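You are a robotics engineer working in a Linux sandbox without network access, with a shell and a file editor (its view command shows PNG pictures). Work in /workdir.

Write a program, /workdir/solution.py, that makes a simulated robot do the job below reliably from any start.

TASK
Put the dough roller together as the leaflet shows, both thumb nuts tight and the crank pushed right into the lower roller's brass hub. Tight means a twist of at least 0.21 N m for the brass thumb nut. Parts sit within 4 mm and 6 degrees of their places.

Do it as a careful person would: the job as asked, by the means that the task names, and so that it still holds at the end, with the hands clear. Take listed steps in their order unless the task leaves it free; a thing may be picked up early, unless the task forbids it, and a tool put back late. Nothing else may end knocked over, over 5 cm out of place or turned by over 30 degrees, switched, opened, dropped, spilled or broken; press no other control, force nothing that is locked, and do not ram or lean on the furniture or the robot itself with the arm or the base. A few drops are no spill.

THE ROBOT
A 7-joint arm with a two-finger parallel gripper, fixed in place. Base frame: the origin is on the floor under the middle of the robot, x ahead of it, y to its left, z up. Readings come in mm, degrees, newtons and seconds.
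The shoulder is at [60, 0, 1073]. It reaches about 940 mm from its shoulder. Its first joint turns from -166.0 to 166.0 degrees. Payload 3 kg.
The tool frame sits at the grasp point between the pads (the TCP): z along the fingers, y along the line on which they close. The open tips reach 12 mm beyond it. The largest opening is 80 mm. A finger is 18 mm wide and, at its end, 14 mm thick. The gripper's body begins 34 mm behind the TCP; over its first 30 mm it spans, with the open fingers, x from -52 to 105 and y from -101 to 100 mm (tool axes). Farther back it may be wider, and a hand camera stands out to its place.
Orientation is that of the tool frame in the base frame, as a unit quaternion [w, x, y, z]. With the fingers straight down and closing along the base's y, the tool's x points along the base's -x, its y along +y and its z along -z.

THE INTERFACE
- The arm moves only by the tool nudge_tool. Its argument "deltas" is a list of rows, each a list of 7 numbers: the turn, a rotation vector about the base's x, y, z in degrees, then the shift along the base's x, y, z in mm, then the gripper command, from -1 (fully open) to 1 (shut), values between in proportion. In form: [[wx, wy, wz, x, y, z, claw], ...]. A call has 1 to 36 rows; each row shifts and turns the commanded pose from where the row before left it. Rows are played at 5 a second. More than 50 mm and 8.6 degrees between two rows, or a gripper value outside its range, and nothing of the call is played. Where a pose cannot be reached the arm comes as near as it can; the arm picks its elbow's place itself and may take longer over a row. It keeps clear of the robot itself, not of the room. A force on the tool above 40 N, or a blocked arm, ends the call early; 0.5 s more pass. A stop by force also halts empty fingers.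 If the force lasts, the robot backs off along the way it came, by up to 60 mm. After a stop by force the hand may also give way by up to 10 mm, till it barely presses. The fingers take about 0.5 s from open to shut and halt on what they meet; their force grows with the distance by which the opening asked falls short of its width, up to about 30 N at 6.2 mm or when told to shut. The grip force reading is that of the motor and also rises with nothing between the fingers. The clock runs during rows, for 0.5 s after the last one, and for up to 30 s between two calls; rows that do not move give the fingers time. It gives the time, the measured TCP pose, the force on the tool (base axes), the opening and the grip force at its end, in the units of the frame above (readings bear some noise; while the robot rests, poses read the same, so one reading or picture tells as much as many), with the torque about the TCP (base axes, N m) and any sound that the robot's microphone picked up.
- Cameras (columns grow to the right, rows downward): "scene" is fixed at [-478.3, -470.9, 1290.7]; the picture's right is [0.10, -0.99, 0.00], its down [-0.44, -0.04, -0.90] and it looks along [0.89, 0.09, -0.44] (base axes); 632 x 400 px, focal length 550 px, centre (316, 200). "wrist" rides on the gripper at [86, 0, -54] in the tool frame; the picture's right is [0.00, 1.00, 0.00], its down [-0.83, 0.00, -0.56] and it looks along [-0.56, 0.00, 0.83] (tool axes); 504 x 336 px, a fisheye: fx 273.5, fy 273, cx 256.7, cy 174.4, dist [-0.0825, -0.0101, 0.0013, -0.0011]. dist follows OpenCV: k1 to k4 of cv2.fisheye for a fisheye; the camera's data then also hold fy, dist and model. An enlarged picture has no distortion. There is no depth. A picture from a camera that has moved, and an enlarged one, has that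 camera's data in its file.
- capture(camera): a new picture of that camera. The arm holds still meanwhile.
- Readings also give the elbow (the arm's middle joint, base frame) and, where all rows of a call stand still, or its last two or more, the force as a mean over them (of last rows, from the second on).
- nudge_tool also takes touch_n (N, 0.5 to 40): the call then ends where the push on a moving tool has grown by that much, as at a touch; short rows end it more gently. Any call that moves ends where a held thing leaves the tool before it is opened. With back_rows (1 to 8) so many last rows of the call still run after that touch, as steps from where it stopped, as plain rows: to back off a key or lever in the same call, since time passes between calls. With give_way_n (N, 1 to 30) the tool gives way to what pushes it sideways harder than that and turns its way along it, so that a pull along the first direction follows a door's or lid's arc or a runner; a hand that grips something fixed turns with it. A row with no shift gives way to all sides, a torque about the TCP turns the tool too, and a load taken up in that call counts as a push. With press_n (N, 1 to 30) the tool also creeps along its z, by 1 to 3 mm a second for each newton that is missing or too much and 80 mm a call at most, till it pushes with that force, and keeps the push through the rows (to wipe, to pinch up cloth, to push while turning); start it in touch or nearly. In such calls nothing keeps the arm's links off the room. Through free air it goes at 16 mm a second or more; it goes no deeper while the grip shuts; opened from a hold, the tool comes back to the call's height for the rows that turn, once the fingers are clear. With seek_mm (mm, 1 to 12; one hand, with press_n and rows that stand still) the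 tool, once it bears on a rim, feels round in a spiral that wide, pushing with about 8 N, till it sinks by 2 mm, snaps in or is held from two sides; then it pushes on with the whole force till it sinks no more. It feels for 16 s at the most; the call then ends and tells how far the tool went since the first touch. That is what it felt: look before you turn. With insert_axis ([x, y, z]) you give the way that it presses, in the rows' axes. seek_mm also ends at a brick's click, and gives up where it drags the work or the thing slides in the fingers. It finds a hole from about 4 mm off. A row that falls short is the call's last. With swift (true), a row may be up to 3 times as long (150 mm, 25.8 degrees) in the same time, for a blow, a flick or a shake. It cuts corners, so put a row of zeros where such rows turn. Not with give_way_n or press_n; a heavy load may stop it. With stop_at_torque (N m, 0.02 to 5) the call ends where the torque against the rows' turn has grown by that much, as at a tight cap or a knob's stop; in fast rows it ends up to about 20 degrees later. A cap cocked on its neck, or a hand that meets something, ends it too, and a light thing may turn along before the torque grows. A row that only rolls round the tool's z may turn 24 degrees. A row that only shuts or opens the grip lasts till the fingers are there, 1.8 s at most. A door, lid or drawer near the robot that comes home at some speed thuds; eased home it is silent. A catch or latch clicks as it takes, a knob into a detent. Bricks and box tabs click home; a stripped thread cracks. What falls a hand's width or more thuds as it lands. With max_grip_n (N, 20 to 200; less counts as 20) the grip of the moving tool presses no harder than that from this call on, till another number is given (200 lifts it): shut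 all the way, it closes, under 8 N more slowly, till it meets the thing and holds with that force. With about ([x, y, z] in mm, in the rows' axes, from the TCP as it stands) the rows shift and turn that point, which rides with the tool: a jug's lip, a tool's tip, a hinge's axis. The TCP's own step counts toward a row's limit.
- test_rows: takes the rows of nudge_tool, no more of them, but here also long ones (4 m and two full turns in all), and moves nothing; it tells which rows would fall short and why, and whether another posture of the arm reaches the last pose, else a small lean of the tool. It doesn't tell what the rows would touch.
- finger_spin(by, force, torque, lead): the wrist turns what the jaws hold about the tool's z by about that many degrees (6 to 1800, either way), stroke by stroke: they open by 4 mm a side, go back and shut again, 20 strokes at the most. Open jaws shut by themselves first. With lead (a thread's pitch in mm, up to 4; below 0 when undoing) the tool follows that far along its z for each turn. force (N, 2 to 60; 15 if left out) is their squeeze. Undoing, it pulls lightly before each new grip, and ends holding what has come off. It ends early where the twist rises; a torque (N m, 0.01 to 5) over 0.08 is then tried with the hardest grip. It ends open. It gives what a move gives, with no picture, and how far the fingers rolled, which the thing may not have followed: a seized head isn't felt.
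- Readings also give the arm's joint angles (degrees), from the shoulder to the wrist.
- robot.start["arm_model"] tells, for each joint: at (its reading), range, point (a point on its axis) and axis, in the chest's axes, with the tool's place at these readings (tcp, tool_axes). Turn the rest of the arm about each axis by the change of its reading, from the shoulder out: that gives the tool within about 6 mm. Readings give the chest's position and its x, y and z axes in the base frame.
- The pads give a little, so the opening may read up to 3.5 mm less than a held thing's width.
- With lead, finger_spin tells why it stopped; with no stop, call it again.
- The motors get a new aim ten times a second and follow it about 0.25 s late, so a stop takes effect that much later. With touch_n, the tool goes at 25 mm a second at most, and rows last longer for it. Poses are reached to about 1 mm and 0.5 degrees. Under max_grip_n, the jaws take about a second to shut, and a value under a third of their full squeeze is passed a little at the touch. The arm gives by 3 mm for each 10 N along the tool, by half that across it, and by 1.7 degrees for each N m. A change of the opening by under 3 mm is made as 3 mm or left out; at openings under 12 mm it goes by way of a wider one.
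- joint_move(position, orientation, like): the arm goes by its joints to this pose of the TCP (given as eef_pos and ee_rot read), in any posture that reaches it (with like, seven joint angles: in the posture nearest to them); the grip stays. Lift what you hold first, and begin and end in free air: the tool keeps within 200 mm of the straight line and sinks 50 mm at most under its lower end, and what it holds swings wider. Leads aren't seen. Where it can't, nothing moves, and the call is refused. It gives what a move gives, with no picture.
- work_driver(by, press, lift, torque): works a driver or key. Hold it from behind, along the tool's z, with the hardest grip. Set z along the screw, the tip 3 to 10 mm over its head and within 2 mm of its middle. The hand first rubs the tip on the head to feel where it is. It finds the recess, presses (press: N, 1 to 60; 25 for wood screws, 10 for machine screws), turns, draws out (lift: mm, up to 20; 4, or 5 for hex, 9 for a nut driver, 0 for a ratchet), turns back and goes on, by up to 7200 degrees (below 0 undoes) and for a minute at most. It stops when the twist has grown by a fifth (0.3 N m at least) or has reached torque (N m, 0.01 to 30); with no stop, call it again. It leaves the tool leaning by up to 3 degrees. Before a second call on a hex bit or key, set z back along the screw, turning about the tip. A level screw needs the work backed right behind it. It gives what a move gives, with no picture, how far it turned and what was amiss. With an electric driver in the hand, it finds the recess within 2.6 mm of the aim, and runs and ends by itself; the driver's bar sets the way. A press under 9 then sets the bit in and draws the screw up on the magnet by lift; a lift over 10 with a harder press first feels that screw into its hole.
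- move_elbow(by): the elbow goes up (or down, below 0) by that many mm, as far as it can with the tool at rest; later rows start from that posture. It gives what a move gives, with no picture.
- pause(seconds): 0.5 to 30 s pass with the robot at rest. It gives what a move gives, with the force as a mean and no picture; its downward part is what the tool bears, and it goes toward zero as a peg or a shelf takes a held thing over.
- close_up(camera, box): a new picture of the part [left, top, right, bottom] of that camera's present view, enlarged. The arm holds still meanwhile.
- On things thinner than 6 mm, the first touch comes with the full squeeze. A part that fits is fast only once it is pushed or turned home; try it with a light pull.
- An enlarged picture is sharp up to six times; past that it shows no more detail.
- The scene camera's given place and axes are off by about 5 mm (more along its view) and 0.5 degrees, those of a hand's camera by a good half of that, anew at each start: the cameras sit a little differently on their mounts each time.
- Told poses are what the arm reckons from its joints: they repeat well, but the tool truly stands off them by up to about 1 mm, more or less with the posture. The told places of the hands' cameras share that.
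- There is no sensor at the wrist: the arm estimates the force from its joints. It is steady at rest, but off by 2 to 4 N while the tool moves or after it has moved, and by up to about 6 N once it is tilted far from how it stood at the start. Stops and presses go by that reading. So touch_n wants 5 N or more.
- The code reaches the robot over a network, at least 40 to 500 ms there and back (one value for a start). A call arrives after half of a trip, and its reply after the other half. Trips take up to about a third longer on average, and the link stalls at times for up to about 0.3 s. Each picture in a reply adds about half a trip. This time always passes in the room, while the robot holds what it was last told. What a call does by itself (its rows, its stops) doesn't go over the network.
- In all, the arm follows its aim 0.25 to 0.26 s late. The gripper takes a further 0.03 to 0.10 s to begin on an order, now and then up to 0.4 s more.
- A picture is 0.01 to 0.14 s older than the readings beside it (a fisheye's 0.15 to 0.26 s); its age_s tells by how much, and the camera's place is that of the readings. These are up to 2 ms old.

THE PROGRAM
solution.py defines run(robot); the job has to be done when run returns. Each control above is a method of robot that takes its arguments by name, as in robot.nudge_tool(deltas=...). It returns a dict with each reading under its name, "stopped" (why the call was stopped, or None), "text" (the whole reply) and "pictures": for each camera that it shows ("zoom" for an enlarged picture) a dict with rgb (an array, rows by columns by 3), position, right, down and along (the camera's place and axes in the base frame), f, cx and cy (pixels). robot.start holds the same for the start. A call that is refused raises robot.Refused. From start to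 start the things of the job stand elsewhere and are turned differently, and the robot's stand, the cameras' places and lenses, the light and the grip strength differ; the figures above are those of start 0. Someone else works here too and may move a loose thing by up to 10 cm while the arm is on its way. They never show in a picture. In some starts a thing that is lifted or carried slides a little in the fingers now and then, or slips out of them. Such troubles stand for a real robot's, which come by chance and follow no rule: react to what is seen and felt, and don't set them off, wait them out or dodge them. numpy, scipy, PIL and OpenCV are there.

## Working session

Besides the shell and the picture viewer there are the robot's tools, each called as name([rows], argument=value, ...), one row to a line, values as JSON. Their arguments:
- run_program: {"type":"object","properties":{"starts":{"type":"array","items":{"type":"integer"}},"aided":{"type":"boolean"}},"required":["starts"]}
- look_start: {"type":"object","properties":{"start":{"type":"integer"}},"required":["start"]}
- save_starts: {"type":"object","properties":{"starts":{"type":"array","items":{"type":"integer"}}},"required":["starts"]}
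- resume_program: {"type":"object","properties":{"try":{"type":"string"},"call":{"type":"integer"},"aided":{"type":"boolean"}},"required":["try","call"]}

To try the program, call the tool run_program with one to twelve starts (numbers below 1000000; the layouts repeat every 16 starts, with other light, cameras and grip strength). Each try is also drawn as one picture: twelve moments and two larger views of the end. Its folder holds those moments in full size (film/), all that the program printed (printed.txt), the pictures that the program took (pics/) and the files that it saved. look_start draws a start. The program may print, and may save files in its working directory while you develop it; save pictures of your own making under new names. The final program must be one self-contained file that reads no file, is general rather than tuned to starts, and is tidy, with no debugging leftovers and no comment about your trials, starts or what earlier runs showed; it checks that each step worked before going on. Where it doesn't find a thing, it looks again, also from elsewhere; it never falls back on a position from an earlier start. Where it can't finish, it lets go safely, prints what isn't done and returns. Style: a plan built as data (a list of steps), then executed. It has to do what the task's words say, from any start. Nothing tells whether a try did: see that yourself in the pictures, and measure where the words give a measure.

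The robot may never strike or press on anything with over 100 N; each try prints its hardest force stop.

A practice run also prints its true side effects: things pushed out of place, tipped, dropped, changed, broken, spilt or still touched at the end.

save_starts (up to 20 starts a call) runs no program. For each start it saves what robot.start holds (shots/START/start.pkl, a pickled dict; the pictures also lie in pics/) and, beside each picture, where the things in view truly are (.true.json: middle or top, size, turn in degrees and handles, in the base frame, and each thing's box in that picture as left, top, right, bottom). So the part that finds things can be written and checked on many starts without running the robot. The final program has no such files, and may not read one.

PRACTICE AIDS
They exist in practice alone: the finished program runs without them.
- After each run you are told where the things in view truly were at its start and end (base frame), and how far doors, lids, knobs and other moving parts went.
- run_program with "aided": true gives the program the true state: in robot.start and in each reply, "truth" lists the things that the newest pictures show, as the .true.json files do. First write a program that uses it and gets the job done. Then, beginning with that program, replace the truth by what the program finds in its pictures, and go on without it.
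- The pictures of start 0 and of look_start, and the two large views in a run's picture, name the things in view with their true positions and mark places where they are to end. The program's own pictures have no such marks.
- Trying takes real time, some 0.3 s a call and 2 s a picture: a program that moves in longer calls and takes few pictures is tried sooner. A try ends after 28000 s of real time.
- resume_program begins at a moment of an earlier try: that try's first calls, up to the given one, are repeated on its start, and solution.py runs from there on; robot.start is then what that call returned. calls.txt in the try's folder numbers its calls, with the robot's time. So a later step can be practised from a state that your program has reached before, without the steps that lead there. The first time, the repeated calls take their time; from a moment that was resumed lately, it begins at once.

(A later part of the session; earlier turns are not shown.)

View /tmp/m.jpg

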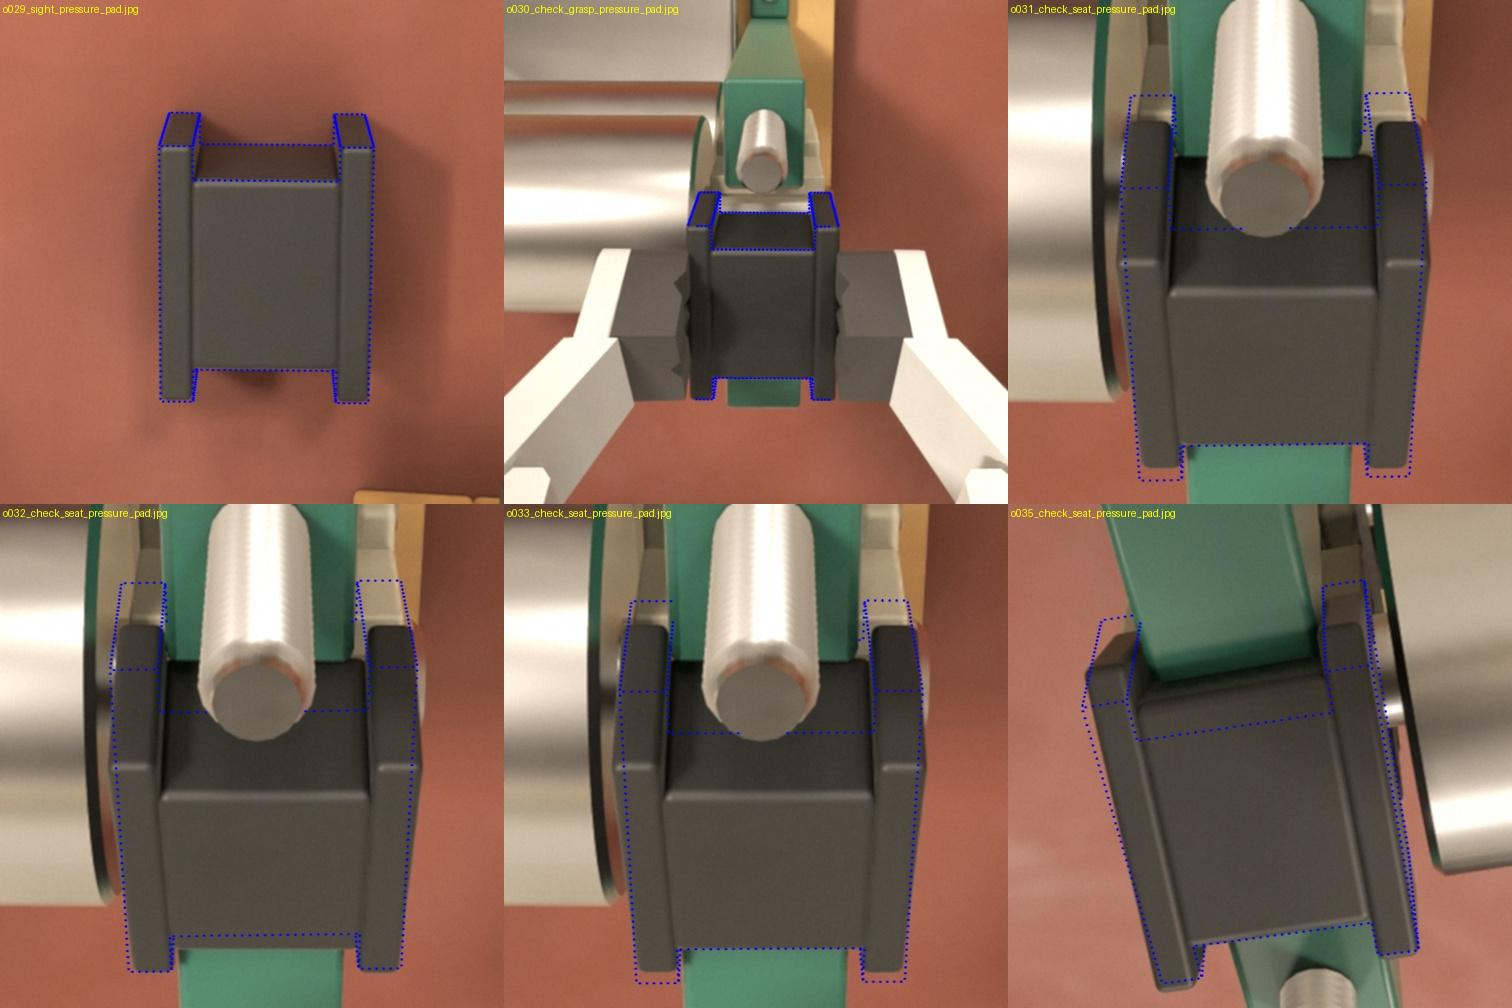

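```bash
cd /workdir && cat src/40_world.py
```

```text
# ---------------------------------------------------------------- the things and the room between them

SAME = np.eye(4)
HALF_TURNS = (SAME, turn(180 * Z))
PITCHES = (0, 4, -4, 8, -8, 12, -12, 16, -16, 24, 32, 42)


@dataclass
class Grasp:
    cost: float
    pose: np.ndarray                     # of the tool, in the part's axes
    width: float                         # the jaws' gap when they hold


def grasps(width, places, yaws, best=0, rolls=(0,), cost=0):
    """Grasps from above, each with a cost that grows with its lean from the best pitch."""
    return [Grasp(cost + (abs(pitch - best) + abs(wrapped(roll, 0, 180))) / 8,
                  shift(*place) @ turn(roll * X) @ downward(yaw, pitch), width)
            for place in places for yaw in yaws for pitch in PITCHES for roll in rolls]


def tilts(width, half, height, yaws):
    """Slanting grasps that turn a toppled part up by a quarter turn; the last quarter costs least.

    half is half the part's length across the jaws.
    """
    low = 21.0                           # a slanting hand needs its TCP this far over the table
    ways = ((5, 55, 1, low), (5, -35, -1, low), (8, 145, 1, height - low), (8, -125, -1, height - low))
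    return [Grasp(cost, turn(yaw * Z) @ shift(side * (low - half), 0, z) @ downward(0, pitch), width)
            for yaw in yaws for cost, pitch, side, z in ways]


def pinches(shape, rest):
    """Shallow grasps that only serve to move a small part, lying in this rest, out of a tight place."""
    points, found = carry(rest, shape.wire), []
    top = (*carry(rest, shape.middle)[:2], points[:, 2].max() + TIP - 9)
    for yaw, pitch, aside in box(range(0, 360, 90), (0, 25, -25), (0, 8, -8)):
        tool = shift(*top) @ downward(yaw) @ shift(aside) @ turn(pitch * Y)
        x, y, z = carry(inverse(tool), points).T
        y = y[(abs(x) < 6) & (z < TIP - 2)]
        if len(y):
            tool = tool @ shift(y=(y.min() + y.max()) / 2)
            found.append(Grasp(12 + abs(pitch) / 12 + abs(aside) / 4, inverse(rest) @ tool, np.ptp(y)))
    return found


def dots(xs, ys, zs, counts):
    """A grid of points between these limits."""
    return box(*(np.linspace(*ends, count) for ends, count in zip((xs, ys, zs), counts)))


def level(half_x, half_y, z, counts):
    return dots((-half_x, half_x), (-half_y, half_y), (z, z), (*counts, 1))


@dataclass(eq=False)
class Kind:
    name: str
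    shape: Shape
    looks: list                          # (colour, points in the shape's axes that show it)
    count: int = 1
    grasps: list = ()
    twins: tuple = HALF_TURNS            # the turns that make no difference to its seat
    play: tuple = (10, 1.5, 8, 1, 16, 1)  # how far it may have slid in the jaws, in the tool's axes
    rests: tuple = (SAME,)               # how it can lie on the table, the right way up first
    lying: tuple = ()                    # for each rest, the edges that show clearly, where these are not all
    extras: list = ()                    # further grasps, to stand it up or move it

    @property
    def small(self):
        return self.shape.radius < SMALL

    @cached_property
    def ways_aside(self):
        """All grasps by which it can be moved to another place on the table."""
        rests = [rest @ spin for rest in self.rests for spin in HALF_TURNS[:1 + (abs(rest[2, 2]) < 0.5)]]
        more = [grasp for rest in rests if self.small for grasp in pinches(self.shape, rest)]
        return sorted([*self.grasps, *self.extras, *more], key=lambda grasp: grasp.cost)

    @property
    def spins(self):
        """The twins that turn it about its own z."""
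        return [twin for twin in self.twins if twin[2, 2] > 0.999]

    def seen(self, pose):
        """The shape to look for when it lies loose at this pose."""
        pairs = zip(self.rests, self.lying)
        return min(pairs, key=lambda pair: abs(pair[0][2, 2] - pose[2, 2]))[1] if self.lying else self.shape


ROLLS = (0, 10, -10, 20, -20, 30, -30)
ALONG, ACROSS, ROUND = (0, 180), (90, -90), range(0, 360, 30)
FIXTURES = ("frame", "leaflet")
CRADLE_LIFT = 5.2                        # the cradle holds the rollers this far off the table
ON_SIDE = (shift(z=12.5) @ turn(90 * Y), shift(z=15.9) @ turn(90 * X))
HANDLE_GRASPS = grasps(15.0, box((52,), (CRANK_THROW,), (5, 7)), ALONG)
BOARD = np.outer((10, 45), (0, 0.55, 1))[:, None]
BARREL_LOOKS = (PALE, level(64, 9, 6, (7, 2)))
KINDS = {kind.name: kind for kind in (
    Kind("frame", FRAME,
         [(WOOD, level(104, 67, 22, (6, 4))), (GREEN, dots((-85, 85), (-24, 24), (45, 145), (2, 2, 4)))]),
    Kind("leaflet", LEAFLET,
         [(PALE, np.vstack(level(180, 0, 0, (9, 1)) + BOARD)), (PALE, np.vstack(level(200, 0, 0, (2, 1)) + BOARD)),
          (TABLE, level(200, 0, 0, (7, 1)) - 12 * Y), (TABLE, level(225, 12, 0, (2, 3)))], twins=(SAME,)),
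    Kind("bridge plate", PLATE, [(GREEN, level(90, 29, 6, (7, 3)))], grasps=grasps(13.8, [(0, 0, 21)], ALONG)),
    Kind("cradle", CRADLE, [(WOOD, box((-88, -80, 80, 88), (-60, -52, -16, 0, 16, 52, 60), (24,)))]),
    Kind("drive roller", DRIVE, [BARREL_LOOKS, (BRASS, level(8, 4, 0, (3, 2)) + 112 * X)],
         grasps=grasps(44.4, [(0, 0, 3)], ALONG, 16, ROLLS) + grasps(44.4, [(26, 0, 3)], ALONG, 4, ROLLS, cost=2),
         twins=tuple(turn(roll * X) for roll in ROLLS), rests=(shift(z=BARREL),), lying=(DRIVE_ENDS,)),
    Kind("flour pan", PAN, [(PALE, level(70, 51, 12, (6, 4)))],
         grasps=grasps(2.5, box((0,), (-53.7, 53.7), (19,)), ALONG)
         + grasps(2.5, box((-25, 25), (-53.7, 53.7), (19,)), ALONG, cost=1.5)
         + grasps(2.5, box((-72.7, 72.7), (0,), (19,)), ACROSS, cost=2), play=(8, 0.4, 5, 0.6, 8, 0.6),
         extras=grasps(2.5, box((-55, 55), (-53.7, 53.7), (19,)), ALONG, cost=5)
         + grasps(2.5, box((-72.7, 72.7), (-35, 35), (19,)), ACROSS, cost=5)),
    Kind("plain roller", PLAIN, [BARREL_LOOKS, (PALE, box((-94, -82, 82, 94), (0,), (2,)))],
         grasps=grasps(44.4, [(0, 0, 3)], ALONG, 8, ROLLS),
         twins=tuple(turn(roll * X) @ half for roll in ROLLS for half in HALF_TURNS),
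         rests=(shift(z=BARREL),), lying=(PLAIN_ENDS,)),
    Kind("crank", CRANK,
         [(RED, level(18, 3, 0, (5, 2)) + (58, CRANK_THROW, 0)),
          (PALE, np.vstack([box((5, 14, 23), (0,), (0,)), box((32,), (0, 12, 24, 36), (0,))]))],
         grasps=HANDLE_GRASPS + grasps(15.0, box((52,), (CRANK_THROW,), (-5, -7)), ALONG, rolls=(180,))
         + grasps(4.2, [(32.1, 27, 6)], ACROSS, cost=2) + grasps(4.2, [(32.1, 27, -6)], ACROSS, rolls=(180,), cost=2),
         twins=tuple(turn(roll * X) for roll in range(0, 360, 90)), play=(8, 1.5, 6, 14, 10, 1),
         rests=(shift(z=8), shift(z=8) @ turn(180 * X))),
    Kind("bearing block", BLOCK, [(PALE, dots((-8, 8), (-9, 9), (6, 40), (2, 2, 4)))], count=4,
         grasps=grasps(24.8, [(0, 0, 42)], ACROSS) + grasps(23.7, [(0, 0, 47)], ALONG, cost=2),
         rests=(SAME, *ON_SIDE, shift(z=46.4) @ turn(180 * Y)),
         extras=tilts(24.8, 15.9, 46.4, ACROSS) + tilts(31.5, 12.5, 46.4, ALONG)),
    Kind("pressure pad", PAD, [(BLACK, dots((-8, 8), (-9, 9), (4, 13), (3, 3, 2)))], count=2,
         grasps=grasps(24.2, [(0, 0, 21)], ACROSS) + grasps(31.5, box((-9, 9), (0,), (16,)), ALONG, cost=2),
         rests=(SAME, *ON_SIDE), extras=tilts(24.2, 15.9, 15.7, ACROSS) + tilts(31.5, 12.5, 15.7, ALONG)),
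    Kind("thumb nut", NUT, [(BRASS, ring(2, (0, 0), 9, 14, 10))], count=2, grasps=grasps(28.8, [(0, 0, 16)], ROUND),
         twins=tuple(turn(yaw * Z) for yaw in ROUND), play=(8, 1.5, 6, 1, 16, 0),
         rests=(SAME, shift(z=14.3) @ turn(90 * Y), shift(z=16.8) @ turn(180 * Y)),
         lying=(NUT, NUT_SIDE, NUT_UNDER), extras=tilts(28.8, 14.3, 16.8, ROUND)),
)}


@dataclass(eq=False)
class Thing:
    kind: Kind
    pose: np.ndarray
    doubt: float = 3.0                   # how far off its pose may be
    seat: np.ndarray = None              # its place in the frame's axes, once it sits there
    stray: bool = False                  # it lies on the frame, but not in a seat
    inspected: bool = False              # its pose was found in close views from several sides

    @property
    def shape(self):
        return self.kind.shape

    @property
    def middle(self):
        return carry(self.pose, self.shape.middle)


class Trouble(Exception):
    """Something did not go as planned; the step has to be tried again."""


MOST_LEAN = 57.0
SOCKET_ROLLS = (-34, -11, 11, 34)
VAGUE = 6.0                              # the doubt of a part whose edges don't fit well
TABLE_DEPTH = 333.0                      # roughly how far the table lies under the shoulder; the frame tells it exactly


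@dataclass
class World:
    """What stands where, and the ways that the hand can take between it."""

    arm: Arm
    table: float                         # its height
    things: list
    ground: np.ndarray = None            # the table's outline

    CRUISE = 58.0                        # the hand travels above the height of the loose parts
    MARGIN = 12.0                        # and keeps this far from all else

    def all(self, name):
        return [thing for thing in self.things if thing.kind.name == name]

    def loose(self, name):
        """The parts of that name to be fitted next: one that lies on the frame comes first, a vague one last."""
        things = [thing for thing in self.all(name) if thing.seat is None]
        return [one for one in things if one.stray] or [one for one in things if one.doubt < VAGUE] or things

    @property
    def frame(self):
        return self.all("frame")[0]

    @property
    def built(self):
        return [thing for thing in self.things if thing.seat is not None]

    def move_frame(self, pose):
        self.frame.pose = pose
        for thing in self.built:
            thing.pose = pose @ thing.seat

    def near(self, place, but=None, reach=200):
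        """(shape, pose) of the things that may hide something at this place."""
        return [(thing.shape, thing.pose) for thing in self.things
                if thing is not but and np.linalg.norm(thing.middle - place) < thing.shape.radius + reach]

    def clashes(self, thing):
        """Whether a thing would reach deep into another one."""
        return any(other.shape.gap_to(thing.shape, inverse(other.pose) @ thing.pose) < -7
                   for other in self.things if other is not thing)

    def room(self, bodies, things=None, floor=0.0):
        """The least room between these (shape, pose) and the things or the table."""
        least = FAR
        for shape, pose in bodies:
            corners = carry(pose, shape.corners)
            low, high = corners.min(0), corners.max(0)
            least = min(least, low[2] - self.table - floor)
            for thing in self.things if things is None else things:
                other = carry(thing.pose, thing.shape.corners)
                if np.maximum(other.min(0) - high, low - other.max(0)).max() - thing.doubt < least:
                    least = min(least, thing.shape.gap_to(shape, inverse(thing.pose) @ pose) - thing.doubt)
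        return least

    def hand_room(self, tool, gap, things=None, floor=0.0):
        return self.room([(HAND, tool), (fingers_shape(round(gap)), tool)], things, floor)

    def spare(self, tool):
        """The degrees that the joints have to spare at a pose; below zero where the arm can't be."""
        spare, middles = self.arm.posture(tool)
        rooms = [thing.shape.distance(carry(inverse(thing.pose), middles)).min() - thing.doubt - ARM_RADIUS
                 for thing in self.things if thing.shape.radius > 100]
        return min([spare] + rooms)

    def leg(self, pose, height, pull):
        """Poses that lead up from a pose to a height, eased towards a handier posture where a joint's range ends."""
        poses, inward = [pose], unit((self.arm.shoulder - pose[:3, 3]) * (1, 1, 0))
        while poses[-1][2, 3] < height - 0.1:
            pose = shift(z=min(35, height - pose[2, 3])) @ pose
            for _ in range(8):
                if self.arm.posture(pose)[0] > 2:
                    break
                radius, _, _, yaw, _, _ = self.arm.polar(pose)
                pose = stepped(pose, -3 * int((yaw - 45) / 130) * Z, 10 * np.sign(radius - 500) * inward)
            poses.append(pose)
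        return poses + [shift(*(part * inward)) @ pose for part in range(40, pull + 1, 40)]

    def riding_room(self, tool, load, floor=0.0):
        """The room round the hand and its load, which is (shape, pose in the hand) or None."""
        riders = [(HAND, SAME), (fingers_shape(round(self.arm.gap)), SAME)] + ([load] if load else [])
        return self.room([(shape, tool @ pose) for shape, pose in riders], floor=floor)

    def clear(self, poses, load, margin, floor=0.0):
        between = (stepped(one, *(share * part for part in step_between(one, other)))
                   for one, other in zip(poses, poses[1:]) for share in (1 / 3, 2 / 3))
        return all(self.riding_room(pose, load, floor) > margin for pose in chain(poses, between)) \
            and all(self.spare(pose) > 0 for pose in poses)

    def low_way(self, goal, load):
        """As much of the way to a goal as a load can be carried just over the loose parts."""
        start = self.arm.aim
        bottom = min(carry(start @ load[1], load[0].corners)[:, 2].min(), start[2, 3] - TIP)
        way = [shift(z=self.table + self.CRUISE + 8 - bottom) @ start]
        if not -10 < way[0][2, 3] - start[2, 3] < 40:
            return []
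        for pose in self.arm.arc(way[0], shift(z=way[0][2, 3] - goal[2, 3]) @ goal):
            if not self.clear([way[-1], pose], load, self.MARGIN) or self.room([(HAND, pose)], [self.frame]) < 20:
                break
            way.append(pose)
        return way if len(way) > 1 else []

    def route(self, goal, load):
        """The lowest clear way to a goal: up, round the shoulder and down; None if there is none."""
        start = self.arm.aim
        ends = min(self.riding_room(start, load), self.riding_room(goal, load), 4.0) - 2.0
        if max(apart(start, goal)) < 15 and ends > 0:
            return [goal]
        lowest = max(start[2, 3], goal[2, 3])
        ways = [(rise + 1.5 * pull, rise, pull) for rise in range(0, 330, 22) for pull in (0, 40, 80, 160)]
        for _, rise, pull in sorted(ways):
            if lowest + rise < self.table + 420 or rise == 0:
                up, down = self.leg(start, lowest + rise, pull), self.leg(goal, lowest + rise, pull)
                across = self.arm.arc(up[-1], down[-1])
                if self.clear(up[-1:] + across, load, self.MARGIN, self.CRUISE - self.MARGIN) \
                        and self.clear(up[1:], load, ends) and self.clear(down[1:], load, ends):
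                    return up[1:] + up[-1:] + across + down[::-1]
        return None

    def viewpoint(self, points, yaw, pitch, distance, but=None, swing=180):
        """The clear tool pose, near to a wished one, from which the camera sees these points best."""
        middle, best, limit = (points.min(0) + points.max(0)) / 2, None, np.inf
        others = self.near(middle, but)
        wishes = lattice((swing, 40, 20), 20) * (1, 0.6, 2) + (0, 0, 40)
        costs = abs(wishes) @ (1 / 120, 1 / 40, 1 / 80)
        for k in np.argsort(costs):
            tool = aimed(middle, *(wishes[k] + (yaw, pitch, distance)))
            if costs[k] < limit and self.hand_room(tool, self.arm.gap, floor=self.CRUISE - 20) > self.MARGIN + 3:
                hidden = np.zeros(len(points), bool)
                for other, place in others:
                    hidden |= other.hides(carry(inverse(place), points), (inverse(place) @ tool @ MOUNT)[:3, 3], -0.3)
                if costs[k] + 4 * hidden.mean() < limit and self.spare(tool) > 4:
                    best, limit = tool, costs[k] + 4 * hidden.mean()
        if best is None:
            raise Trouble("no place to look from")
        return best

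    def above(self, tool):
        """Where the hand stops for a look on its way down to a grasp."""
        return shift(z=max(48, self.table + self.CRUISE + TIP + 10 - tool[2, 3])) @ tool

    def taking(self, thing, grasp, without=None):
        """(cost, opening) of a grasp on a thing where it lies, or None if the hand doesn't get there."""
        tool = thing.pose @ grasp.pose
        others = [other for other in self.things if other not in (thing, without)]
        if lean(tool) > MOST_LEAN:
            return None
        for cost, slack in ((0, 16), (1, 10)):
            opening = grasp.width + slack
            room = self.hand_room(tool, opening, others, -FAR)
            if room > 1 + cost and self.hand_room(tool, opening, [replace(thing, doubt=1.0)]) > 0.9:
                spare = min(self.spare(tool), self.spare(self.above(tool)))
                return (cost + max(0, 6 - room) / 2 + max(0, 15 - spare) / 5, opening) if spare > 2 else None
        return None

    def placing(self, step, grasp, limit=np.inf, twins=None):
        """(cost, seat in the frame's axes, the distance from it at which the hand has to let go), or None."""
        kind, frame, best, opening = KINDS[step.part], self.frame, None, grasp.width + 7
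        fitted = [frame] + self.built
        around = [thing for thing in self.things if thing not in fitted and thing.kind is not kind]
        way = frame.pose[:3, :3] @ step.way
        shorts = np.arange(0, step.drop + 0.1, 1.0)
        tools = [(frame.pose @ step.seat @ twin @ grasp.pose, twin) for twin in twins or kind.twins]
        costs = [abs(tool[2, 1]) * 6 + abs(self.arm.polar(tool)[3] - 45) / 200 for tool, _ in tools]

        def free(tool):
            return self.room([(HAND, tool)], fitted) > 1 and self.hand_room(tool, opening, fitted) > 0

        for k in np.argsort(costs):
            tool, twin = tools[k]
            if costs[k] > limit or lean(tool) > 50:
                continue
            first = bisect_left(shorts, True, key=lambda distance: free(shift(*(distance * way)) @ tool))
            if first < len(shorts):
                ends = [shift(*(distance * way)) @ tool for distance in (shorts[first], step.hover)]
                room = min(self.hand_room(end, opening, around) for end in ends)
                room = min(room, self.room([(kind.shape, ends[1] @ inverse(grasp.pose))], around))
                room = min([room] + [self.hand_room(shift(z=z) @ ends[1], opening, fitted) - 2 for z in (0, 30, 60)])
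                spare = min(self.spare(end) for end in ends)
                cost = costs[k] + shorts[first] / 2 + max(0, 6 - room) / 2 + max(0, 15 - spare) / 5
                if room > 0 and spare > 2 and cost < limit:
                    best, limit = (cost, step.seat @ twin, shorts[first]), cost
        return best

    def crank_fits(self, roll):
        """Whether the hand can put the crank into a socket that is turned by this angle, once all else is built."""
        things = [thing for thing in self.things if not thing.kind.grasps]
        things += [Thing(KINDS[step.part], self.frame.pose @ step.seat, 0.3, step.seat)
                   for step in PLAN[:-1] if step.part]
        steps = (replace(PLAN[-1], seat=PLAN[-1].seat @ turn((roll + more) * X)) for more in (-3, 3))
        return all(any(replace(self, things=things).placing(step, grasp) for grasp in HANDLE_GRASPS) for step in steps)

    def crank_choices(self, back=0.0):
        """For how many of the socket's rolls the crank can be put in, with the frame drawn back that far."""
        frame = replace(self.frame, pose=self.frame.pose @ shift(-back))
        world = replace(self, things=[frame if thing is self.frame else thing for thing in self.things])
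        return sum(world.crank_fits(roll) for roll in SOCKET_ROLLS)

    def choose(self, step):
        """The best (thing, grasp, opening) that leads straight to a step's seat, or None."""
        best, limit = None, np.inf
        for grasp in sorted(KINDS[step.part].grasps, key=lambda one: one.cost):
            takings = [(self.taking(thing, grasp), thing) for thing in self.loose(step.part) if grasp.cost < limit]
            takings = [(grasp.cost + taking[0], taking[1], thing) for taking, thing in takings if taking]
            if takings:
                cost, opening, thing = min(takings, key=lambda one: one[0])
                placing = self.placing(step, grasp, limit - cost)
                if placing:
                    best, limit = (thing, grasp, opening), cost + placing[0]
        return best

    def spot(self, part, grasp):
        """A free pose on the table at which a part can be put down from this grasp and taken anew, or None."""
        kind, others = part.kind, [thing for thing in self.things if thing is not part]
        places = np.insert(places_within(self.ground, 35, kind.shape.radius + 40), 2, self.table, axis=1)
        free = np.array([thing.shape.distance(carry(inverse(thing.pose), places + 10 * Z)) for thing in others])
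        tall = np.array([thing.kind.name == "leaflet" for thing in others])
        radii = np.linalg.norm((places - self.arm.shoulder)[:, :2], axis=1)
        merit = np.minimum((free - 100 * tall[:, None]).min(0), 125) - abs(radii - 520) / 6 \
            - np.linalg.norm(places - self.frame.middle, axis=1) / 20
        fitting = (free.min(0) > 0.75 * kind.shape.radius + 15) & (radii < 800)
        places = places[fitting][np.argsort(-merit[fitting])[:16]]
        for rest in kind.rests:
            onward = kind.grasps[:1] if rest is kind.rests[0] else [one for one in kind.extras if one.cost < grasp.cost]
            rest = min((rest @ spin for spin in kind.spins), key=lambda one: lean(one @ grasp.pose))
            if abs((rest @ grasp.pose)[2, 1]) > 0.3 or lean(rest @ grasp.pose) > MOST_LEAN:
                continue
            for limit, place in product((0.5, np.inf), places):
                things = [Thing(kind, shift(*place) @ turn(yaw * Z) @ rest) for yaw in ROUND]
                for thing in sorted(things, key=lambda one: abs(self.arm.polar(one.pose @ grasp.pose)[3] - 45)):
                    roomy = self.room([(kind.shape, thing.pose)], others, -FAR) > 20
                    takings = (self.taking(thing, one, part) for one in (grasp, *onward))
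                    easy = (taking is not None and taking[0] < limit for taking in takings)
                    if roomy and next(easy) and (not onward or any(easy)):
                        return thing.pose
        return None

    def way_aside(self, things):
        """(thing, grasp, opening) for the first of these things that can be moved to a free spot, or None."""
        for thing in things:
            takings = [(self.taking(thing, grasp), grasp) for grasp in thing.kind.ways_aside]
            takings = [(grasp.cost + taking[0], grasp, taking[1]) for taking, grasp in takings if taking]
            for _, grasp, opening in sorted(takings, key=lambda one: one[0])[:6]:
                if self.spot(thing, grasp) is not None:
                    return thing, grasp, opening
        return None

    def choose_aside(self, step):
        """The way to move a step's part to where it can be taken, or else to move what is in its way."""
        parts = self.loose(step.part)
        hindrances = (other for other in self.things for part in parts
                      if other.seat is None and other.kind.grasps and other is not part
                      and np.linalg.norm(other.middle - part.middle) < 200
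                      and any(self.taking(part, grasp, other) for grasp in part.kind.ways_aside))
        return self.way_aside(chain(parts, hindrances))
```

```bash
cd /workdir && cat dev/trace.py dev/rep.py dev/resume.py; cat src/20_vision.py
```

```text
# ======== development tracing ========
import sys, time, pickle, json, traceback
np.set_printoptions(precision=1, suppress=True, linewidth=220)
_log = open('log.txt', 'w', buffering=1); _t0 = time.time(); _n = [0]; _job = [None]
def log(*a): print('%4.0f' % (time.time() - _t0), *a, file=_log)
def six(pose): return np.r_[pose[:3, 3], turn_vector(pose)]
_names = {id(s): k.name for k in KINDS.values() for s in (k.shape, *k.lying)}
def draw(view, items, name, others=()):
    im = np.ascontiguousarray(view.rgb[..., ::-1])
    for k, (shape, pose) in enumerate(items):
        pts, _ = view.edges(shape, pose, others, 500)
        for u in view.project(carry(pose, pts)):
            cv2.circle(im, tuple((u * 8).round().astype(int)), 5, ((255, 0, 0), (255, 0, 255))[k % 2], -1, cv2.LINE_AA, 3)
    _n[0] += 1
    cv2.imwrite('o%03d_%s.jpg' % (_n[0], name.replace(' ', '_')), im); return _n[0]
_locate, _fit, _depth = locate, fit, [0]
def locate(shape, pose, views, spans, others=(), pivot=None, step=1.0, tries=3):
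    _depth[0] += 1; f = _locate(shape, pose, views, spans, others, pivot, step, tries); _depth[0] -= 1
    who = sys._getframe(1).f_code.co_name; who = sys._getframe(2).f_code.co_name if who == 'match' else who; name = _names.get(id(shape), 'socket'); pv = shift(*carry(pose, shape.middle)) if pivot is None else pivot
    n = draw(views[0], [(shape, f.pose)], who + '_' + name, others) if who != 'refine' else 0
    if who != 'refine' or f.support < 0.6 and spans[5] < 180: log('   ', who, name, 'o%d' % n, 'sup %.2f n %d' % (f.support, f.count), 'd', six(inverse(pv) @ f.pose @ inverse(pose) @ pv), *(('at', carry(f.pose, shape.middle), round(heading(f.pose[:3, 0])), 'up', f.pose[2, :3].round()) if who in ('refine', 'sight', 'inspect') else ()))
    if who != 'refine': pickle.dump((name, pose, spans, [(_names[id(s)], p) for s, p in others], pivot, f.pose, views[0].mend, [v.told for v in views], _job[0].arm.gap), open('o%03d.pkl' % n, 'wb'))
    return f
def fit(shape, pose, views, slack, reaches=(3, 2, 1.2, 0.7, 0.5), others=(), pivot=None, mend_slack=None):
    f = _fit(shape, pose, views, slack, reaches, others, pivot, mend_slack)
    if not _depth[0]:
        pv = pose if pivot is None else pivot
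        log('    fit', _names.get(id(shape), 'socket'), 'sup %.2f n %d' % (f.support, f.count), 'd', six(inverse(pv) @ f.pose @ inverse(pose) @ pv), *(('at', six(f.pose), 'mend', six(views[0].mend)) if mend_slack else ()))
    return f
class Spy:
    def __init__(s, robot): s._r = robot; s.start = robot.start; s.Refused = robot.Refused; s.calls = 0
    def __getattr__(s, name):
        def call(**kw):
            r = getattr(s._r, name)(**kw); s.calls += 1
            s.__dict__.setdefault('gaps', []).append(r.get('finger_gap', 99))
            heard = [l for l in r['text'].split('\n') if 'heard' in l]
            if name == 'finger_spin': log('    spin #%d' % s.calls, kw, 'rolled', r['fingers rolled'], r['stopped'], r['wrist_torque'], *heard)
            elif name == 'joint_move': log('    joint_move #%d' % s.calls, np.round(kw['like']), '->', r['joint angles'], r['stopped'])
            elif r.get('stopped') or heard: log('    stop #%d' % s.calls, (r.get('stopped') or '')[-70:], *heard, r.get('eef_pos'), 'F', r.get('ft_force'), 'gap', r.get('finger_gap'))
            return r
        return call
def _wrap(name, before=None, after=None):
    old = getattr(Job, name)
    def new(self, *a, **k):
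        if before: before(self, *a)
        try: r = old(self, *a, **k)
        except Trouble as e:
            if not getattr(e, 'seen', 0): log('  TROUBLE #%d' % self.robot.calls, name, e); e.seen = 1
            raise
        if after: after(self, r, *a)
        return r
    setattr(Job, name, new)
def _dump(job, step):
    log('STEP #%d' % job.robot.calls, step.text, 't', job.arm.reply['time_s'], 'J', np.round(job.arm.reply['joint angles']).astype(int))
    pickle.dump(dict(mend=job.arm.mend, table=job.world.table, ground=job.world.ground, claw=job.arm.claw, step=step.text, things=[(t.kind.name, t.pose, t.doubt, t.seat) for t in job.world.things]), open('state%d.pkl' % job.robot.calls, 'wb'))
_wrap('carry_out', _dump)
_wrap('take', lambda j, t, g, o: log('  take', t.kind.name, t.middle, 'cost', g.cost, 'open', o, 'lean', round(lean(t.pose @ g.pose))), lambda j, r, *a: log('  took', r, 'gap', j.arm.gap))
_wrap('insert', None, lambda j, r, step: log('  inserted', six(inverse(j.world.frame.pose @ r) @ j.arm.pose @ inverse(j.grasp.pose)), 'F', j.arm.reply['ft_force']))
_wrap('choose_side', None, lambda j, r, s: log('  side yaw', heading(j.world.frame.pose[:3, 0])))
for _name in ('put_in', 'put_down', 'look_again', 'find_frame', 'measure_frame', 'tighten', 'put_crank', 'turn_socket'):
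    if hasattr(Job, _name): _wrap(_name, (lambda n: lambda j, *a: n in ('put_down', 'look_again') and log('  ' + n))(_name))
_wrap('find_socket', None, lambda j, r: log('  socket', six(r)))
_wrap('measure_nut', None, lambda j, r, n, *a: log('  nut height %.1f' % r[1], n.seat[:2, 3]))
_wrap('wring', lambda j, n: j.robot.__dict__.update(gaps=[]), lambda j, r, n: log('  wrung #%d' % j.robot.calls, '%.2f' % r, *[g for g in j.robot.gaps if g < 35]))
_wrap('inspect', lambda j, t: log('  inspect #%d' % j.robot.calls, t.kind.name, t.middle), lambda j, r, t: log('  inspected', t in j.world.things, six(t.pose)))
_wrap('detect', None, lambda j, r, k, *a: log('  detect', k.name, None if r is None else (r.middle, 'up', r.pose[2, :3].round(1), r.doubt)))
_init = Job.__init__
def _new_init(self, robot):
    _init(self, robot); _job[0] = self
Job.__init__ = _new_init
_run = run
def run(robot):
    try: _run(Spy(robot))
    except Exception: log(traceback.format_exc()); raise
    log('END')
"""replay helpers: load(run, n) -> dict with view, pose, spans, others, pivot"""
import glob, json, pickle, os, sys, numpy as np
from PIL import Image
exec(''.join(open(f).read() for f in sorted(glob.glob('/workdir/src/*.py'))))
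np.set_printoptions(precision=1, suppress=True, linewidth=220)
def pics(run):
    out = []
    for f in sorted(glob.glob('/workdir/runs/%s/pics/*.json' % run), key=lambda s: int(os.path.basename(s).split('_')[0])):
        if 'true' in f: continue
        d = json.load(open(f)); d['file'] = f[:-5] + '.png'; out.append(d)
    return out
def mkview(d, mend, gap=80):
    d = dict(d); d['rgb'] = np.array(Image.open(d['file']).convert('RGB'))
    v = View(d, mend); v.covers = [(fingers_shape(round(gap)), v.tool)]; v.file = d['file']; return v
_c = {}
def load(run, n):
    name, pose, spans, others, pivot, found, mend, tolds, gap = pickle.load(open('/workdir/runs/%s/o%03d.pkl' % (run, n), 'rb'))
    if run not in _c: _c[run] = pics(run)
    views = []
    for t in tolds:
        ds = [d for d in _c[run] if np.linalg.norm(np.array(d['position']) - t[:3, 3]) < 0.01 and np.linalg.norm(np.array(d['along']) - t[:3, 2]) < 0.002]
        views.append(mkview(ds[0], mend, gap))
    shape = KINDS[name].shape if name in KINDS else SOCKET
    return dict(name=name, shape=shape, pose=pose, spans=spans, others=[(KINDS[k].shape, p) for k, p in others], pivot=pivot, found=found, views=views)
def overlay(view, items, others=()):
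    im = np.ascontiguousarray(view.rgb[..., ::-1])
    for k, (shape, pose) in enumerate(items):
        pts, _ = view.edges(shape, pose, others, 500)
        for u in view.project(carry(pose, pts)):
            cv2.circle(im, tuple((u * 8).round().astype(int)), 5, ((255, 0, 0), (255, 0, 255))[k % 2], -1, cv2.LINE_AA, 3)
    return im
def six(pose): return np.r_[pose[:3, 3], turn_vector(pose)]
class Fake:
    def __init__(s,n): s.start=pickle.load(open(f'/workdir/shots/{n}/start.pkl','rb'))
def state(run, call):
    st=pickle.load(open(f'/workdir/runs/{run}/state{call}.pkl','rb'))
    return World(Arm(Fake(int(run.split('start')[1]) % 16)),st['table'],[Thing(KINDS[n],p,d,se) for n,p,d,se in st['things']],st['ground'])
def resumed(robot, run, call):
    """A Job with the state that a dev run saved at the start of a step."""
    st = pickle.load(open(f'/workdir/runs/{run}/state{call}.pkl', 'rb'))
    shot = pickle.load(open(f'/workdir/shots/{int(run.split("start")[1]) % 16}/start.pkl', 'rb'))
    now = robot.start
    if 'wrist' not in now.get('pictures', {}): now['pictures'] = dict(shot['pictures'], wrist=robot.capture(camera='wrist')['pictures']['wrist'])
    spy = Spy(robot); job = Job(spy); m = now['arm_model']
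    job.arm.home_pose = shift(*(np.array(m['tcp']) + now['chest position'])); job.arm.home_pose[:3, :3] = np.array(m['tool_axes']).T
    log('model at', m['at'], 'now', now['joint angles'], 'fk miss', apart(job.arm.links(np.array(now['joint angles']))[2], job.arm.pose))
    job.arm.mend[:] = st['mend']; job.arm.claw = 1 - 2 * job.arm.gap / OPEN
    job.world.table, job.world.ground = st['table'], st['ground']
    job.world.things = [Thing(KINDS[n], p, d, s) for n, p, d, s in st['things']]
    return job

# ---------------------------------------------------------------- pictures and model fitting


class View:
    """A picture with its camera. mend is the correction of the camera's told place."""

    def __init__(self, picture, mend):
        self.rgb = np.asarray(picture["rgb"])
        self.size = np.array(self.rgb.shape[1::-1])
        self.told = shift(*picture["position"])
        left, _, right = np.linalg.svd(np.array([picture[axis] for axis in ("right", "down", "along")]).T)
        self.told[:3, :3] = left @ right
        self.mend = mend
        self.focal = np.array([picture["f"], picture.get("fy") or picture["f"]])
        self.middle = np.array([picture["cx"], picture["cy"]])
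        self.dist = picture.get("dist")
        self.image = cv2.GaussianBlur(np.sqrt(self.rgb.astype(np.float32) / 255), (0, 0), 1.0)
        self.covers = []                 # (shape, pose) of the hand and what else rides with the camera
        self.tool = self.told @ inverse(MOUNT)
        self.edge_maps = {}

    @property
    def camera(self):
        return self.told @ self.mend

    @property
    def eye(self):
        return self.camera[:3, 3]

    def project(self, points, camera=None):
        local = carry(inverse(self.camera if camera is None else camera), points)
        if self.dist is None:
            return self.middle + self.focal * local[..., :2] / np.maximum(local[..., 2:], 1.0)
        reach = np.linalg.norm(local[..., :2], axis=-1, keepdims=True) + 1e-9
        angle = np.minimum(np.arctan2(reach, local[..., 2:]), 1.4)
        bent = angle * np.polyval([*self.dist[::-1], 1], angle ** 2)
        return self.middle + self.focal * bent * local[..., :2] / reach

    def inside(self, pixels, border=6):
        return ((pixels > border) & (pixels < self.size - border)).all(-1)

    def scale(self, points):
        """Pixels per mm at these points."""
        return self.focal[0] / np.linalg.norm(points - self.eye, axis=-1)

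    def silhouette(self, shape, pose, border):
        """The pixels that a shape covers, with a border of that many round it."""
        mask, share = np.zeros(self.size[::-1], np.uint8), np.arange(6)[:, None] / 6
        rims = shape.faces[:, :, None] * (1 - share) + np.roll(shape.faces, -1, 1)[:, :, None] * share
        for rim in self.project(carry(pose, rims.reshape(-1, 18, 3))).round().astype(np.int32):
            cv2.fillPoly(mask, [rim], 1)
        return cv2.dilate(mask, cv2.getStructuringElement(cv2.MORPH_ELLIPSE, (2 * border + 1,) * 2)) > 0

    def edges(self, shape, pose, others=(), most=500):
        """The shape's edge points that this picture shows, and the edges' directions, in its own axes."""
        chosen = shape.facing(carry(inverse(pose), self.eye))
        chosen = thinned(chosen[self.inside(self.project(carry(pose, shape.points[chosen])))], 2 * most)
        for margin, group in ((-0.05, [(shape, pose)]), (1.0, self.covers), (-0.3, others)):
            for other, place in group:
                back = inverse(place)
                points = carry(back @ pose, shape.points[chosen])
                chosen = chosen[~other.hides(points, carry(back, self.eye), margin)]
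        chosen = thinned(chosen, most)
        return shape.points[chosen], shape.tangents[chosen]

    def across(self, points, tangents):
        """Where edge points lie in the picture, and the unit vectors across the edges there."""
        pixels = self.project(points)
        along = unit(self.project(points + 0.05 * tangents) - pixels)
        return pixels, along[..., ::-1] * (-1, 1)

    def nearest_edges(self, pixels, normals, reach):
        """How far along each normal the likeliest edge lies, in pixels, and how clear it is (0 to 1)."""
        offsets = np.arange(-np.ceil(reach) - 1, np.ceil(reach) + 1.1, 0.5)
        profile = 0.0
        for side in (-2, 0, 2):
            at = (pixels + side * normals[:, ::-1] * (1, -1))[:, None] + offsets[:, None] * normals[:, None]
            profile = profile + cv2.remap(self.image, at.astype(np.float32), None, cv2.INTER_LINEAR,
                                          borderMode=cv2.BORDER_REPLICATE) / 3
        change = np.linalg.norm(profile[:, 2:] - profile[:, :-2], axis=2)
        before, at, after, offsets = change[:, :-2], change[:, 1:-1], change[:, 2:], offsets[2:-2]
        merit = np.where((at > before) & (at >= after), np.sqrt(at) * np.exp(-(offsets / reach) ** 2), 0)
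        best = np.arange(len(pixels)), merit.argmax(1)
        bend = np.minimum(before[best] - 2 * at[best] + after[best], -1e-9)
        found = offsets[best[1]] + np.clip(0.25 * (before[best] - after[best]) / bend, -0.5, 0.5)
        return found, np.where(merit[best] > 0, np.clip((at[best] - 0.004) / 0.015, 0, 1), 0)

    def edginess(self, pixels, normals, reach):
        """How clear an edge with each normal lies within reach of each pixel (0 to 1), for many sets of pixels."""
        if reach not in self.edge_maps:
            right, down = (cv2.Sobel(self.image, -1, dx, 1 - dx, scale=1 / 8) for dx in (1, 0))
            change = [np.linalg.norm(right * np.cos(a) + down * np.sin(a), axis=2) for a in np.arange(8) * np.pi / 8]
            disc = cv2.getStructuringElement(cv2.MORPH_ELLIPSE, (2 * reach - 1,) * 2)
            clear = [np.tanh(np.maximum(change[k] - 1.5 * change[k - 4] - 0.002, 0) / 0.015) for k in range(8)]
            self.edge_maps[reach] = np.array([cv2.GaussianBlur(cv2.dilate(one.astype(np.float32), disc), (0, 0),
                                                               0.5 * reach) for one in clear])
        way = np.rint(np.arctan2(normals[:, 1], normals[:, 0]) * 8 / np.pi).astype(int) % 8
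        columns, rows = (np.clip(pixels[:, k] + 0.5, 0, self.size[k] - 1).astype(np.int32) for k in (0, 1))
        return self.edge_maps[reach].take((way * self.size[1] + rows) * self.size[0] + columns)


@dataclass
class Fit:
    pose: np.ndarray
    support: float                       # the share of the model's edge points that lie on an edge of the picture
    count: int                           # how many edge points were in view


def fit(shape, pose, views, slack, reaches=(3, 2, 1.2, 0.7, 0.5), others=(), pivot=None, mend_slack=None):
    """Moves the pose till the shape's edges lie on those of the pictures.

    slack is the expected error of the pose along and about the pivot's axes (by default its own).
    With mend_slack the cameras' common correction is fitted too.
    """
    pivot = pose if pivot is None else pivot
    slack = np.r_[slack, np.zeros(6) if mend_slack is None else mend_slack]
    free = np.flatnonzero(slack)
    state, rest, mend = np.zeros(12), inverse(pivot) @ pose, views[0].mend.copy()

    def placed(values):
        return pivot @ nudged(values[:6]) @ rest

    def misses(values):
        here, mended = placed(values), mend @ nudged(values[6:])
        return np.concatenate([((view.project(carry(here, points), view.told @ mended) - seen) * normals).sum(1)
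                               for view, points, seen, normals in matches])

    support, count = 0.0, 0
    for reach in reaches:
        matches, weights, grains = [], [], []
        here = placed(state)
        for view in views:
            points, tangents = view.edges(shape, here, others)
            if len(points) > 5:
                pixels, normals = view.across(carry(here, points), tangents @ here[:3, :3].T)
                scale = view.scale(carry(here, points))
                found, clear = view.nearest_edges(pixels, normals, max(2.0, reach * np.median(scale)))
                matches.append((view, points, pixels + found[:, None] * normals, normals / scale[:, None]))
                weights.append(clear)
                grains.append(1 / scale)
        if not matches:
            return Fit(pose, 0.0, 0)
        weights, grains, miss = np.concatenate(weights), np.concatenate(grains), misses(state)
        slopes = np.array([(misses(state + 0.01 * np.eye(12)[k]) - miss) / 0.01 for k in free]).T
        change, left = np.zeros(len(free)), miss
        width = np.maximum(0.35 * reach, 0.6 * grains)
        for _ in range(8):
            pull = weights / (1 + (left / width) ** 2) / width ** 2 / 12
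            change = -np.linalg.solve(slopes.T @ (slopes * pull[:, None]) + np.diag(slack[free] ** -2.0),
                                      slopes.T @ (pull * miss) + state[free] / slack[free] ** 2)
            left = miss + slopes @ change
        state[free] += change
        if mend_slack is not None:
            views[0].mend[:] = mend @ nudged(state[6:])
        support, count = np.mean(weights * (abs(left) < np.maximum(0.4, grains))), len(left)
    return Fit(placed(state), support, count)


def lattice(spans, step):
    """All points of a grid round zero that reaches as far as the spans."""
    axes = [step * np.arange(-(span // step), span // step + 1) for span in spans]
    return np.array(np.meshgrid(*axes)).reshape(len(axes), -1).T


def locate(shape, pose, views, spans, others=(), pivot=None, step=1.0, tries=3):
    """Finds a shape that may be off its pose by the spans, along and about the pivot's axes.

    The default pivot is the shape's middle with the base's axes. The likeliest poses of a grid are fitted.
    """
    pivot = shift(*carry(pose, shape.middle)) if pivot is None else pivot
    spans, rest = np.array(spans, float), inverse(pivot) @ pose
    offsets = lattice(spans[:3], step) @ pivot[:3, :3].T
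    guesses = []
    for angles in lattice(spans[3:], np.degrees(2 * step / shape.radius)):
        turned = pivot @ turn(angles) @ rest
        scores = []
        for view in views:
            points, tangents = view.edges(shape, turned, others, most=150)
            if len(points) > 5:
                points = carry(turned, points)
                pixels, normals = view.across(points, tangents @ turned[:3, :3].T)
                slopes = (view.project(points + np.eye(3)[:, None]) - pixels).transpose(0, 2, 1).reshape(3, -1)
                shifted = (offsets @ slopes).reshape(len(offsets), 2, -1) + pixels.T
                reach = max(1, round(0.6 * step * view.scale(pivot[:3, 3])))
                scores.append(view.edginess(shifted, normals, reach))
        if scores:
            scores = np.hstack(scores).mean(1)
            guesses += [(scores[k], shift(*offsets[k]) @ turned) for k in np.argsort(-scores)[:12]]
    starts = []
    for _, guess in sorted(guesses, key=lambda one: -one[0]):
        corners = carry(guess, shape.corners)
        if len(starts) < tries and all(abs(corners - carry(one, shape.corners)).max() > 2.5 * step for one in starts):
            starts.append(guess)
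    reaches = [reach for reach in (6, 4, 2.5, 1.6, 1.0, 0.7, 0.5, 0.5) if reach < 2 * step]
    fits = [fit(shape, start, views, np.minimum(spans / 2, 5), reaches, others, pivot) for start in starts]
    return max(fits, key=lambda one: one.support, default=Fit(pose, 0.0, 0))
```

```bash
cd /workdir && cat src/30_arm.py; sed -n 255,275p runs/041_start117/calls.txt | cut -c1-260
```

```text
# ---------------------------------------------------------------- the arm and its camera

OPEN = 80.0
ARM_RADIUS, REACH = 52.0, 980.0


def lean(tool):
    """The angle between the fingers and straight down."""
    return np.degrees(np.arctan2(np.hypot(*tool[:2, 2]), -tool[2, 2]))


def attitude(tool):
    """Splits a tool's orientation into its yaw and its tilt (a level rotation vector)."""
    tilt = lean(tool) * unit(np.cross(-Z, tool[:3, 2]))
    return heading(-(turn(-tilt) @ tool)[:3, 0]), tilt


class Arm:
    def __init__(self, robot):
        self.robot = robot
        self.claw = -1.0
        self.mend = np.eye(4)
        self.lens = View(robot.start["pictures"]["wrist"], self.mend)
        self.note(robot.start)
        model = robot.start["arm_model"]
        self.home, self.home_pose, self.limits = np.array(model["at"]), self.pose, np.array(model["range"])
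        self.pivots = np.array(model["point"]) + robot.start["chest position"]
        self.axes = unit(np.array(model["axis"]))
        self.shoulder = self.pivots[0]

    def note(self, reply, meant=None):
        """Takes in a reply. aim follows the commanded pose, drawn a little towards the measured one."""
        self.reply = reply
        w, x, y, z = reply["ee_rot"]
        self.pose = shift(*reply["eef_pos"])
        self.pose[:3, :3] = Rotation.from_quat([x, y, z, w]).as_matrix()
        self.gap = reply["finger_gap"]
        self.swivel = abs(reply["joint angles"][2])      # how far the elbow has drifted aside
        self.aim = self.pose
        if meant is not None and not reply["stopped"]:
            angle, offset = step_between(meant, self.pose)
            if np.linalg.norm(offset) < 1.5 and np.linalg.norm(angle) < 0.7:
                self.aim = stepped(meant, 0.25 * angle, 0.25 * offset)
        return reply

    def rows(self, start, goals, mm=45.0, degrees=8.0):
        rows = []
        for goal in goals:
            angle, offset = step_between(start, goal)
            count = int(max(1, np.ceil(np.linalg.norm(offset) / mm), np.ceil(np.linalg.norm(angle) / degrees)))
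            rows += [[*map(float, np.r_[angle, offset] / count), self.claw]] * count
            start = goal
        return rows

    def play(self, rows, **options):
        """Plays rows in as many calls as it takes; tells why they were stopped, if they were."""
        for first in range(0, len(rows), 36):
            part, meant = rows[first:first + 36], self.aim
            for row in part:
                meant = stepped(meant, row[:3], row[3:6])
            if self.note(self.robot.nudge_tool(deltas=part, **options), meant)["stopped"]:
                break
        return self.reply["stopped"]

    def still(self, count=1):
        return [[0.0] * 6 + [self.claw]] * count

    def go(self, *goals, mm=45.0, degrees=8.0, **options):
        return self.play(self.rows(self.aim, goals, mm, degrees), **options)

    def settle(self, goal, mm=0.3, axes=(X, Y), tries=4):
        """In free air: goes to the goal, then shifts on till the measured place is right along these axes."""
        self.go(goal)
        if apart(self.pose, goal)[1] > 0.6:
            self.go(goal)
        for _ in range(tries):
            miss = np.array(axes) @ (goal[:3, 3] - self.pose[:3, 3])
            if not mm < np.linalg.norm(miss) < 3:
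                break
            self.go(shift(*(0.8 * miss @ np.array(axes))) @ self.aim)

    def open_to(self, width, **options):
        self.claw = float(np.clip(1 - 2 * width / OPEN, -1, 1))
        self.play(self.still(2), **options)

    def polar(self, pose):
        """Radius, bearing and height of the TCP, the yaw that the wrist can take there, and the tilt."""
        offset = pose[:3, 3] - self.shoulder
        bearing = heading(offset)
        yaw, tilt = attitude(pose)
        return np.array([np.hypot(*offset[:2]), bearing, pose[2, 3], wrapped(yaw - bearing, 45), *tilt[:2]])

    def arc(self, start, goal):
        """Poses that lead round the shoulder from start to goal, turning the wrist the way that it can."""
        a, b = self.polar(start), self.polar(goal)
        length = np.linalg.norm((b - a)[:3] * (1, np.radians(max(a[0], b[0])), 1))
        angle = abs(b[1] + b[3] - a[1] - a[3]) + np.linalg.norm(b[4:] - a[4:])
        poses = []
        for radius, bearing, z, yaw, *tilt in np.linspace(a, b, int(max(length / 44, angle / 7.9)) + 2)[1:]:
            x, y, _ = self.shoulder + carry(turn(bearing * Z), radius * X)
            poses.append(shift(x, y, z) @ turn([*tilt, 0]) @ downward(bearing + yaw))
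        return poses

    def links(self, angles):
        """The joints' points and axes, and the tool's pose, at these joint angles."""
        moved, pivots, axes = np.eye(4), [], []
        for pivot, axis, change in zip(self.pivots, self.axes, angles - self.home):
            pivots.append(carry(moved, pivot))
            axes.append(moved[:3, :3] @ axis)
            joint = turn(change * axis)
            joint[:3, 3] = pivot - joint[:3, :3] @ pivot
            moved = moved @ joint
        return np.array(pivots), np.array(axes), moved @ self.home_pose

    def solve(self, goal):
        """The joint angles, with the elbow up, that come nearest to a pose."""
        _, bearing, _, yaw, _, _ = self.polar(goal)
        angles, ease = np.array([bearing, 20, 0, 125, 0, 40, -yaw]), np.array([1, 1, 0.3, 1, 0.6, 1, 1])
        for _ in range(12):
            pivots, axes, pose = self.links(angles)
            angle, offset = step_between(pose, goal)
            miss = np.r_[offset / 8, angle]
            if np.linalg.norm(miss) < 0.1:
                break
            slopes = np.hstack([np.radians(np.cross(axes, pose[:3, 3] - pivots)) / 8, axes]).T * ease
            change = ease * (slopes.T @ np.linalg.solve(slopes @ slopes.T + 1e-3 * np.eye(6), miss))
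            angles = angles + change * min(1, 25 / abs(change).max())
        return angles

    def posture(self, goal):
        """The degrees that the joints have to spare at a pose (below zero if it is out of reach),
        and the middles of balls that hold the wrist and the forearm."""
        angles = self.solve(goal)
        pivots, axes, pose = self.links(angles)
        spare = min((angles - self.limits[:, 0]).min(), (self.limits[:, 1] - angles).min(), angles[3] - 40,
                    100 - abs(angles[4]), max(angles[5], 8))
        middles = [pivots[5] + along * (pivots[3] - pivots[5]) + aside * axes[5]
                   for along in (0, 0.15, 0.3, 0.5) for aside in (-80, -40, 0, 40, 80)]
        return spare if np.less(apart(pose, goal), (2.4, 0.3)).all() else -1.0, np.array(middles)

    def centre_elbow(self):
        """In free air: takes up the posture with the elbow up at the present pose."""
        self.note(self.robot.joint_move(position=self.reply["eef_pos"], orientation=self.reply["ee_rot"],
                                        like=self.solve(self.pose).tolist()))

    def look(self, points=None, border=5.0):
        """A wrist picture: the whole view, or an enlarged one that holds these points and a border round them."""
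        if points is None:
            picture = self.robot.capture(camera="wrist")["pictures"]["wrist"]
        else:
            points = np.vstack([points + border * way for way in (X, -X, Y, -Y, Z, -Z)])
            pixels = self.lens.project(points, self.pose @ MOUNT @ self.mend)
            low = np.clip(pixels.min(0) - 4, 0, self.lens.size - 24)
            high = np.clip(pixels.max(0) + 4, low + 24, self.lens.size)
            reply = self.robot.close_up(camera="wrist", box=[int(v) for v in (*low, *high)])
            picture = reply["pictures"]["zoom"]
        view = View(picture, self.mend)
        view.covers = [(fingers_shape(round(self.gap)), view.tool)]
        return view


def aimed(target, yaw, pitch, distance):
    """The tool pose whose camera looks straight at the target from that far."""
    camera = downward(yaw, pitch) @ MOUNT
    camera[:3, 3] = target - distance * camera[:3, 2]
    return camera @ inverse(MOUNT)

255 469.1 s nudge_tool
256 470.3 s nudge_tool
257 471.3 s nudge_tool
258 472.5 s nudge_tool
259 478.0 s nudge_tool
260 478.1 s close_up
261 479.1 s nudge_tool
262 479.9 s nudge_tool
263 480.7 s nudge_tool
264 481.5 s nudge_tool
265 482.3 s nudge_tool
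266 483.7 s nudge_tool
267 484.9 s nudge_tool
268 485.9 s nudge_tool
269 488.3 s nudge_tool
270 488.4 s close_up
271 492.4 s nudge_tool
272 492.5 s close_up
273 498.4 s nudge_tool
274 498.5 s close_up
275 500.1 s nudge_tool
```

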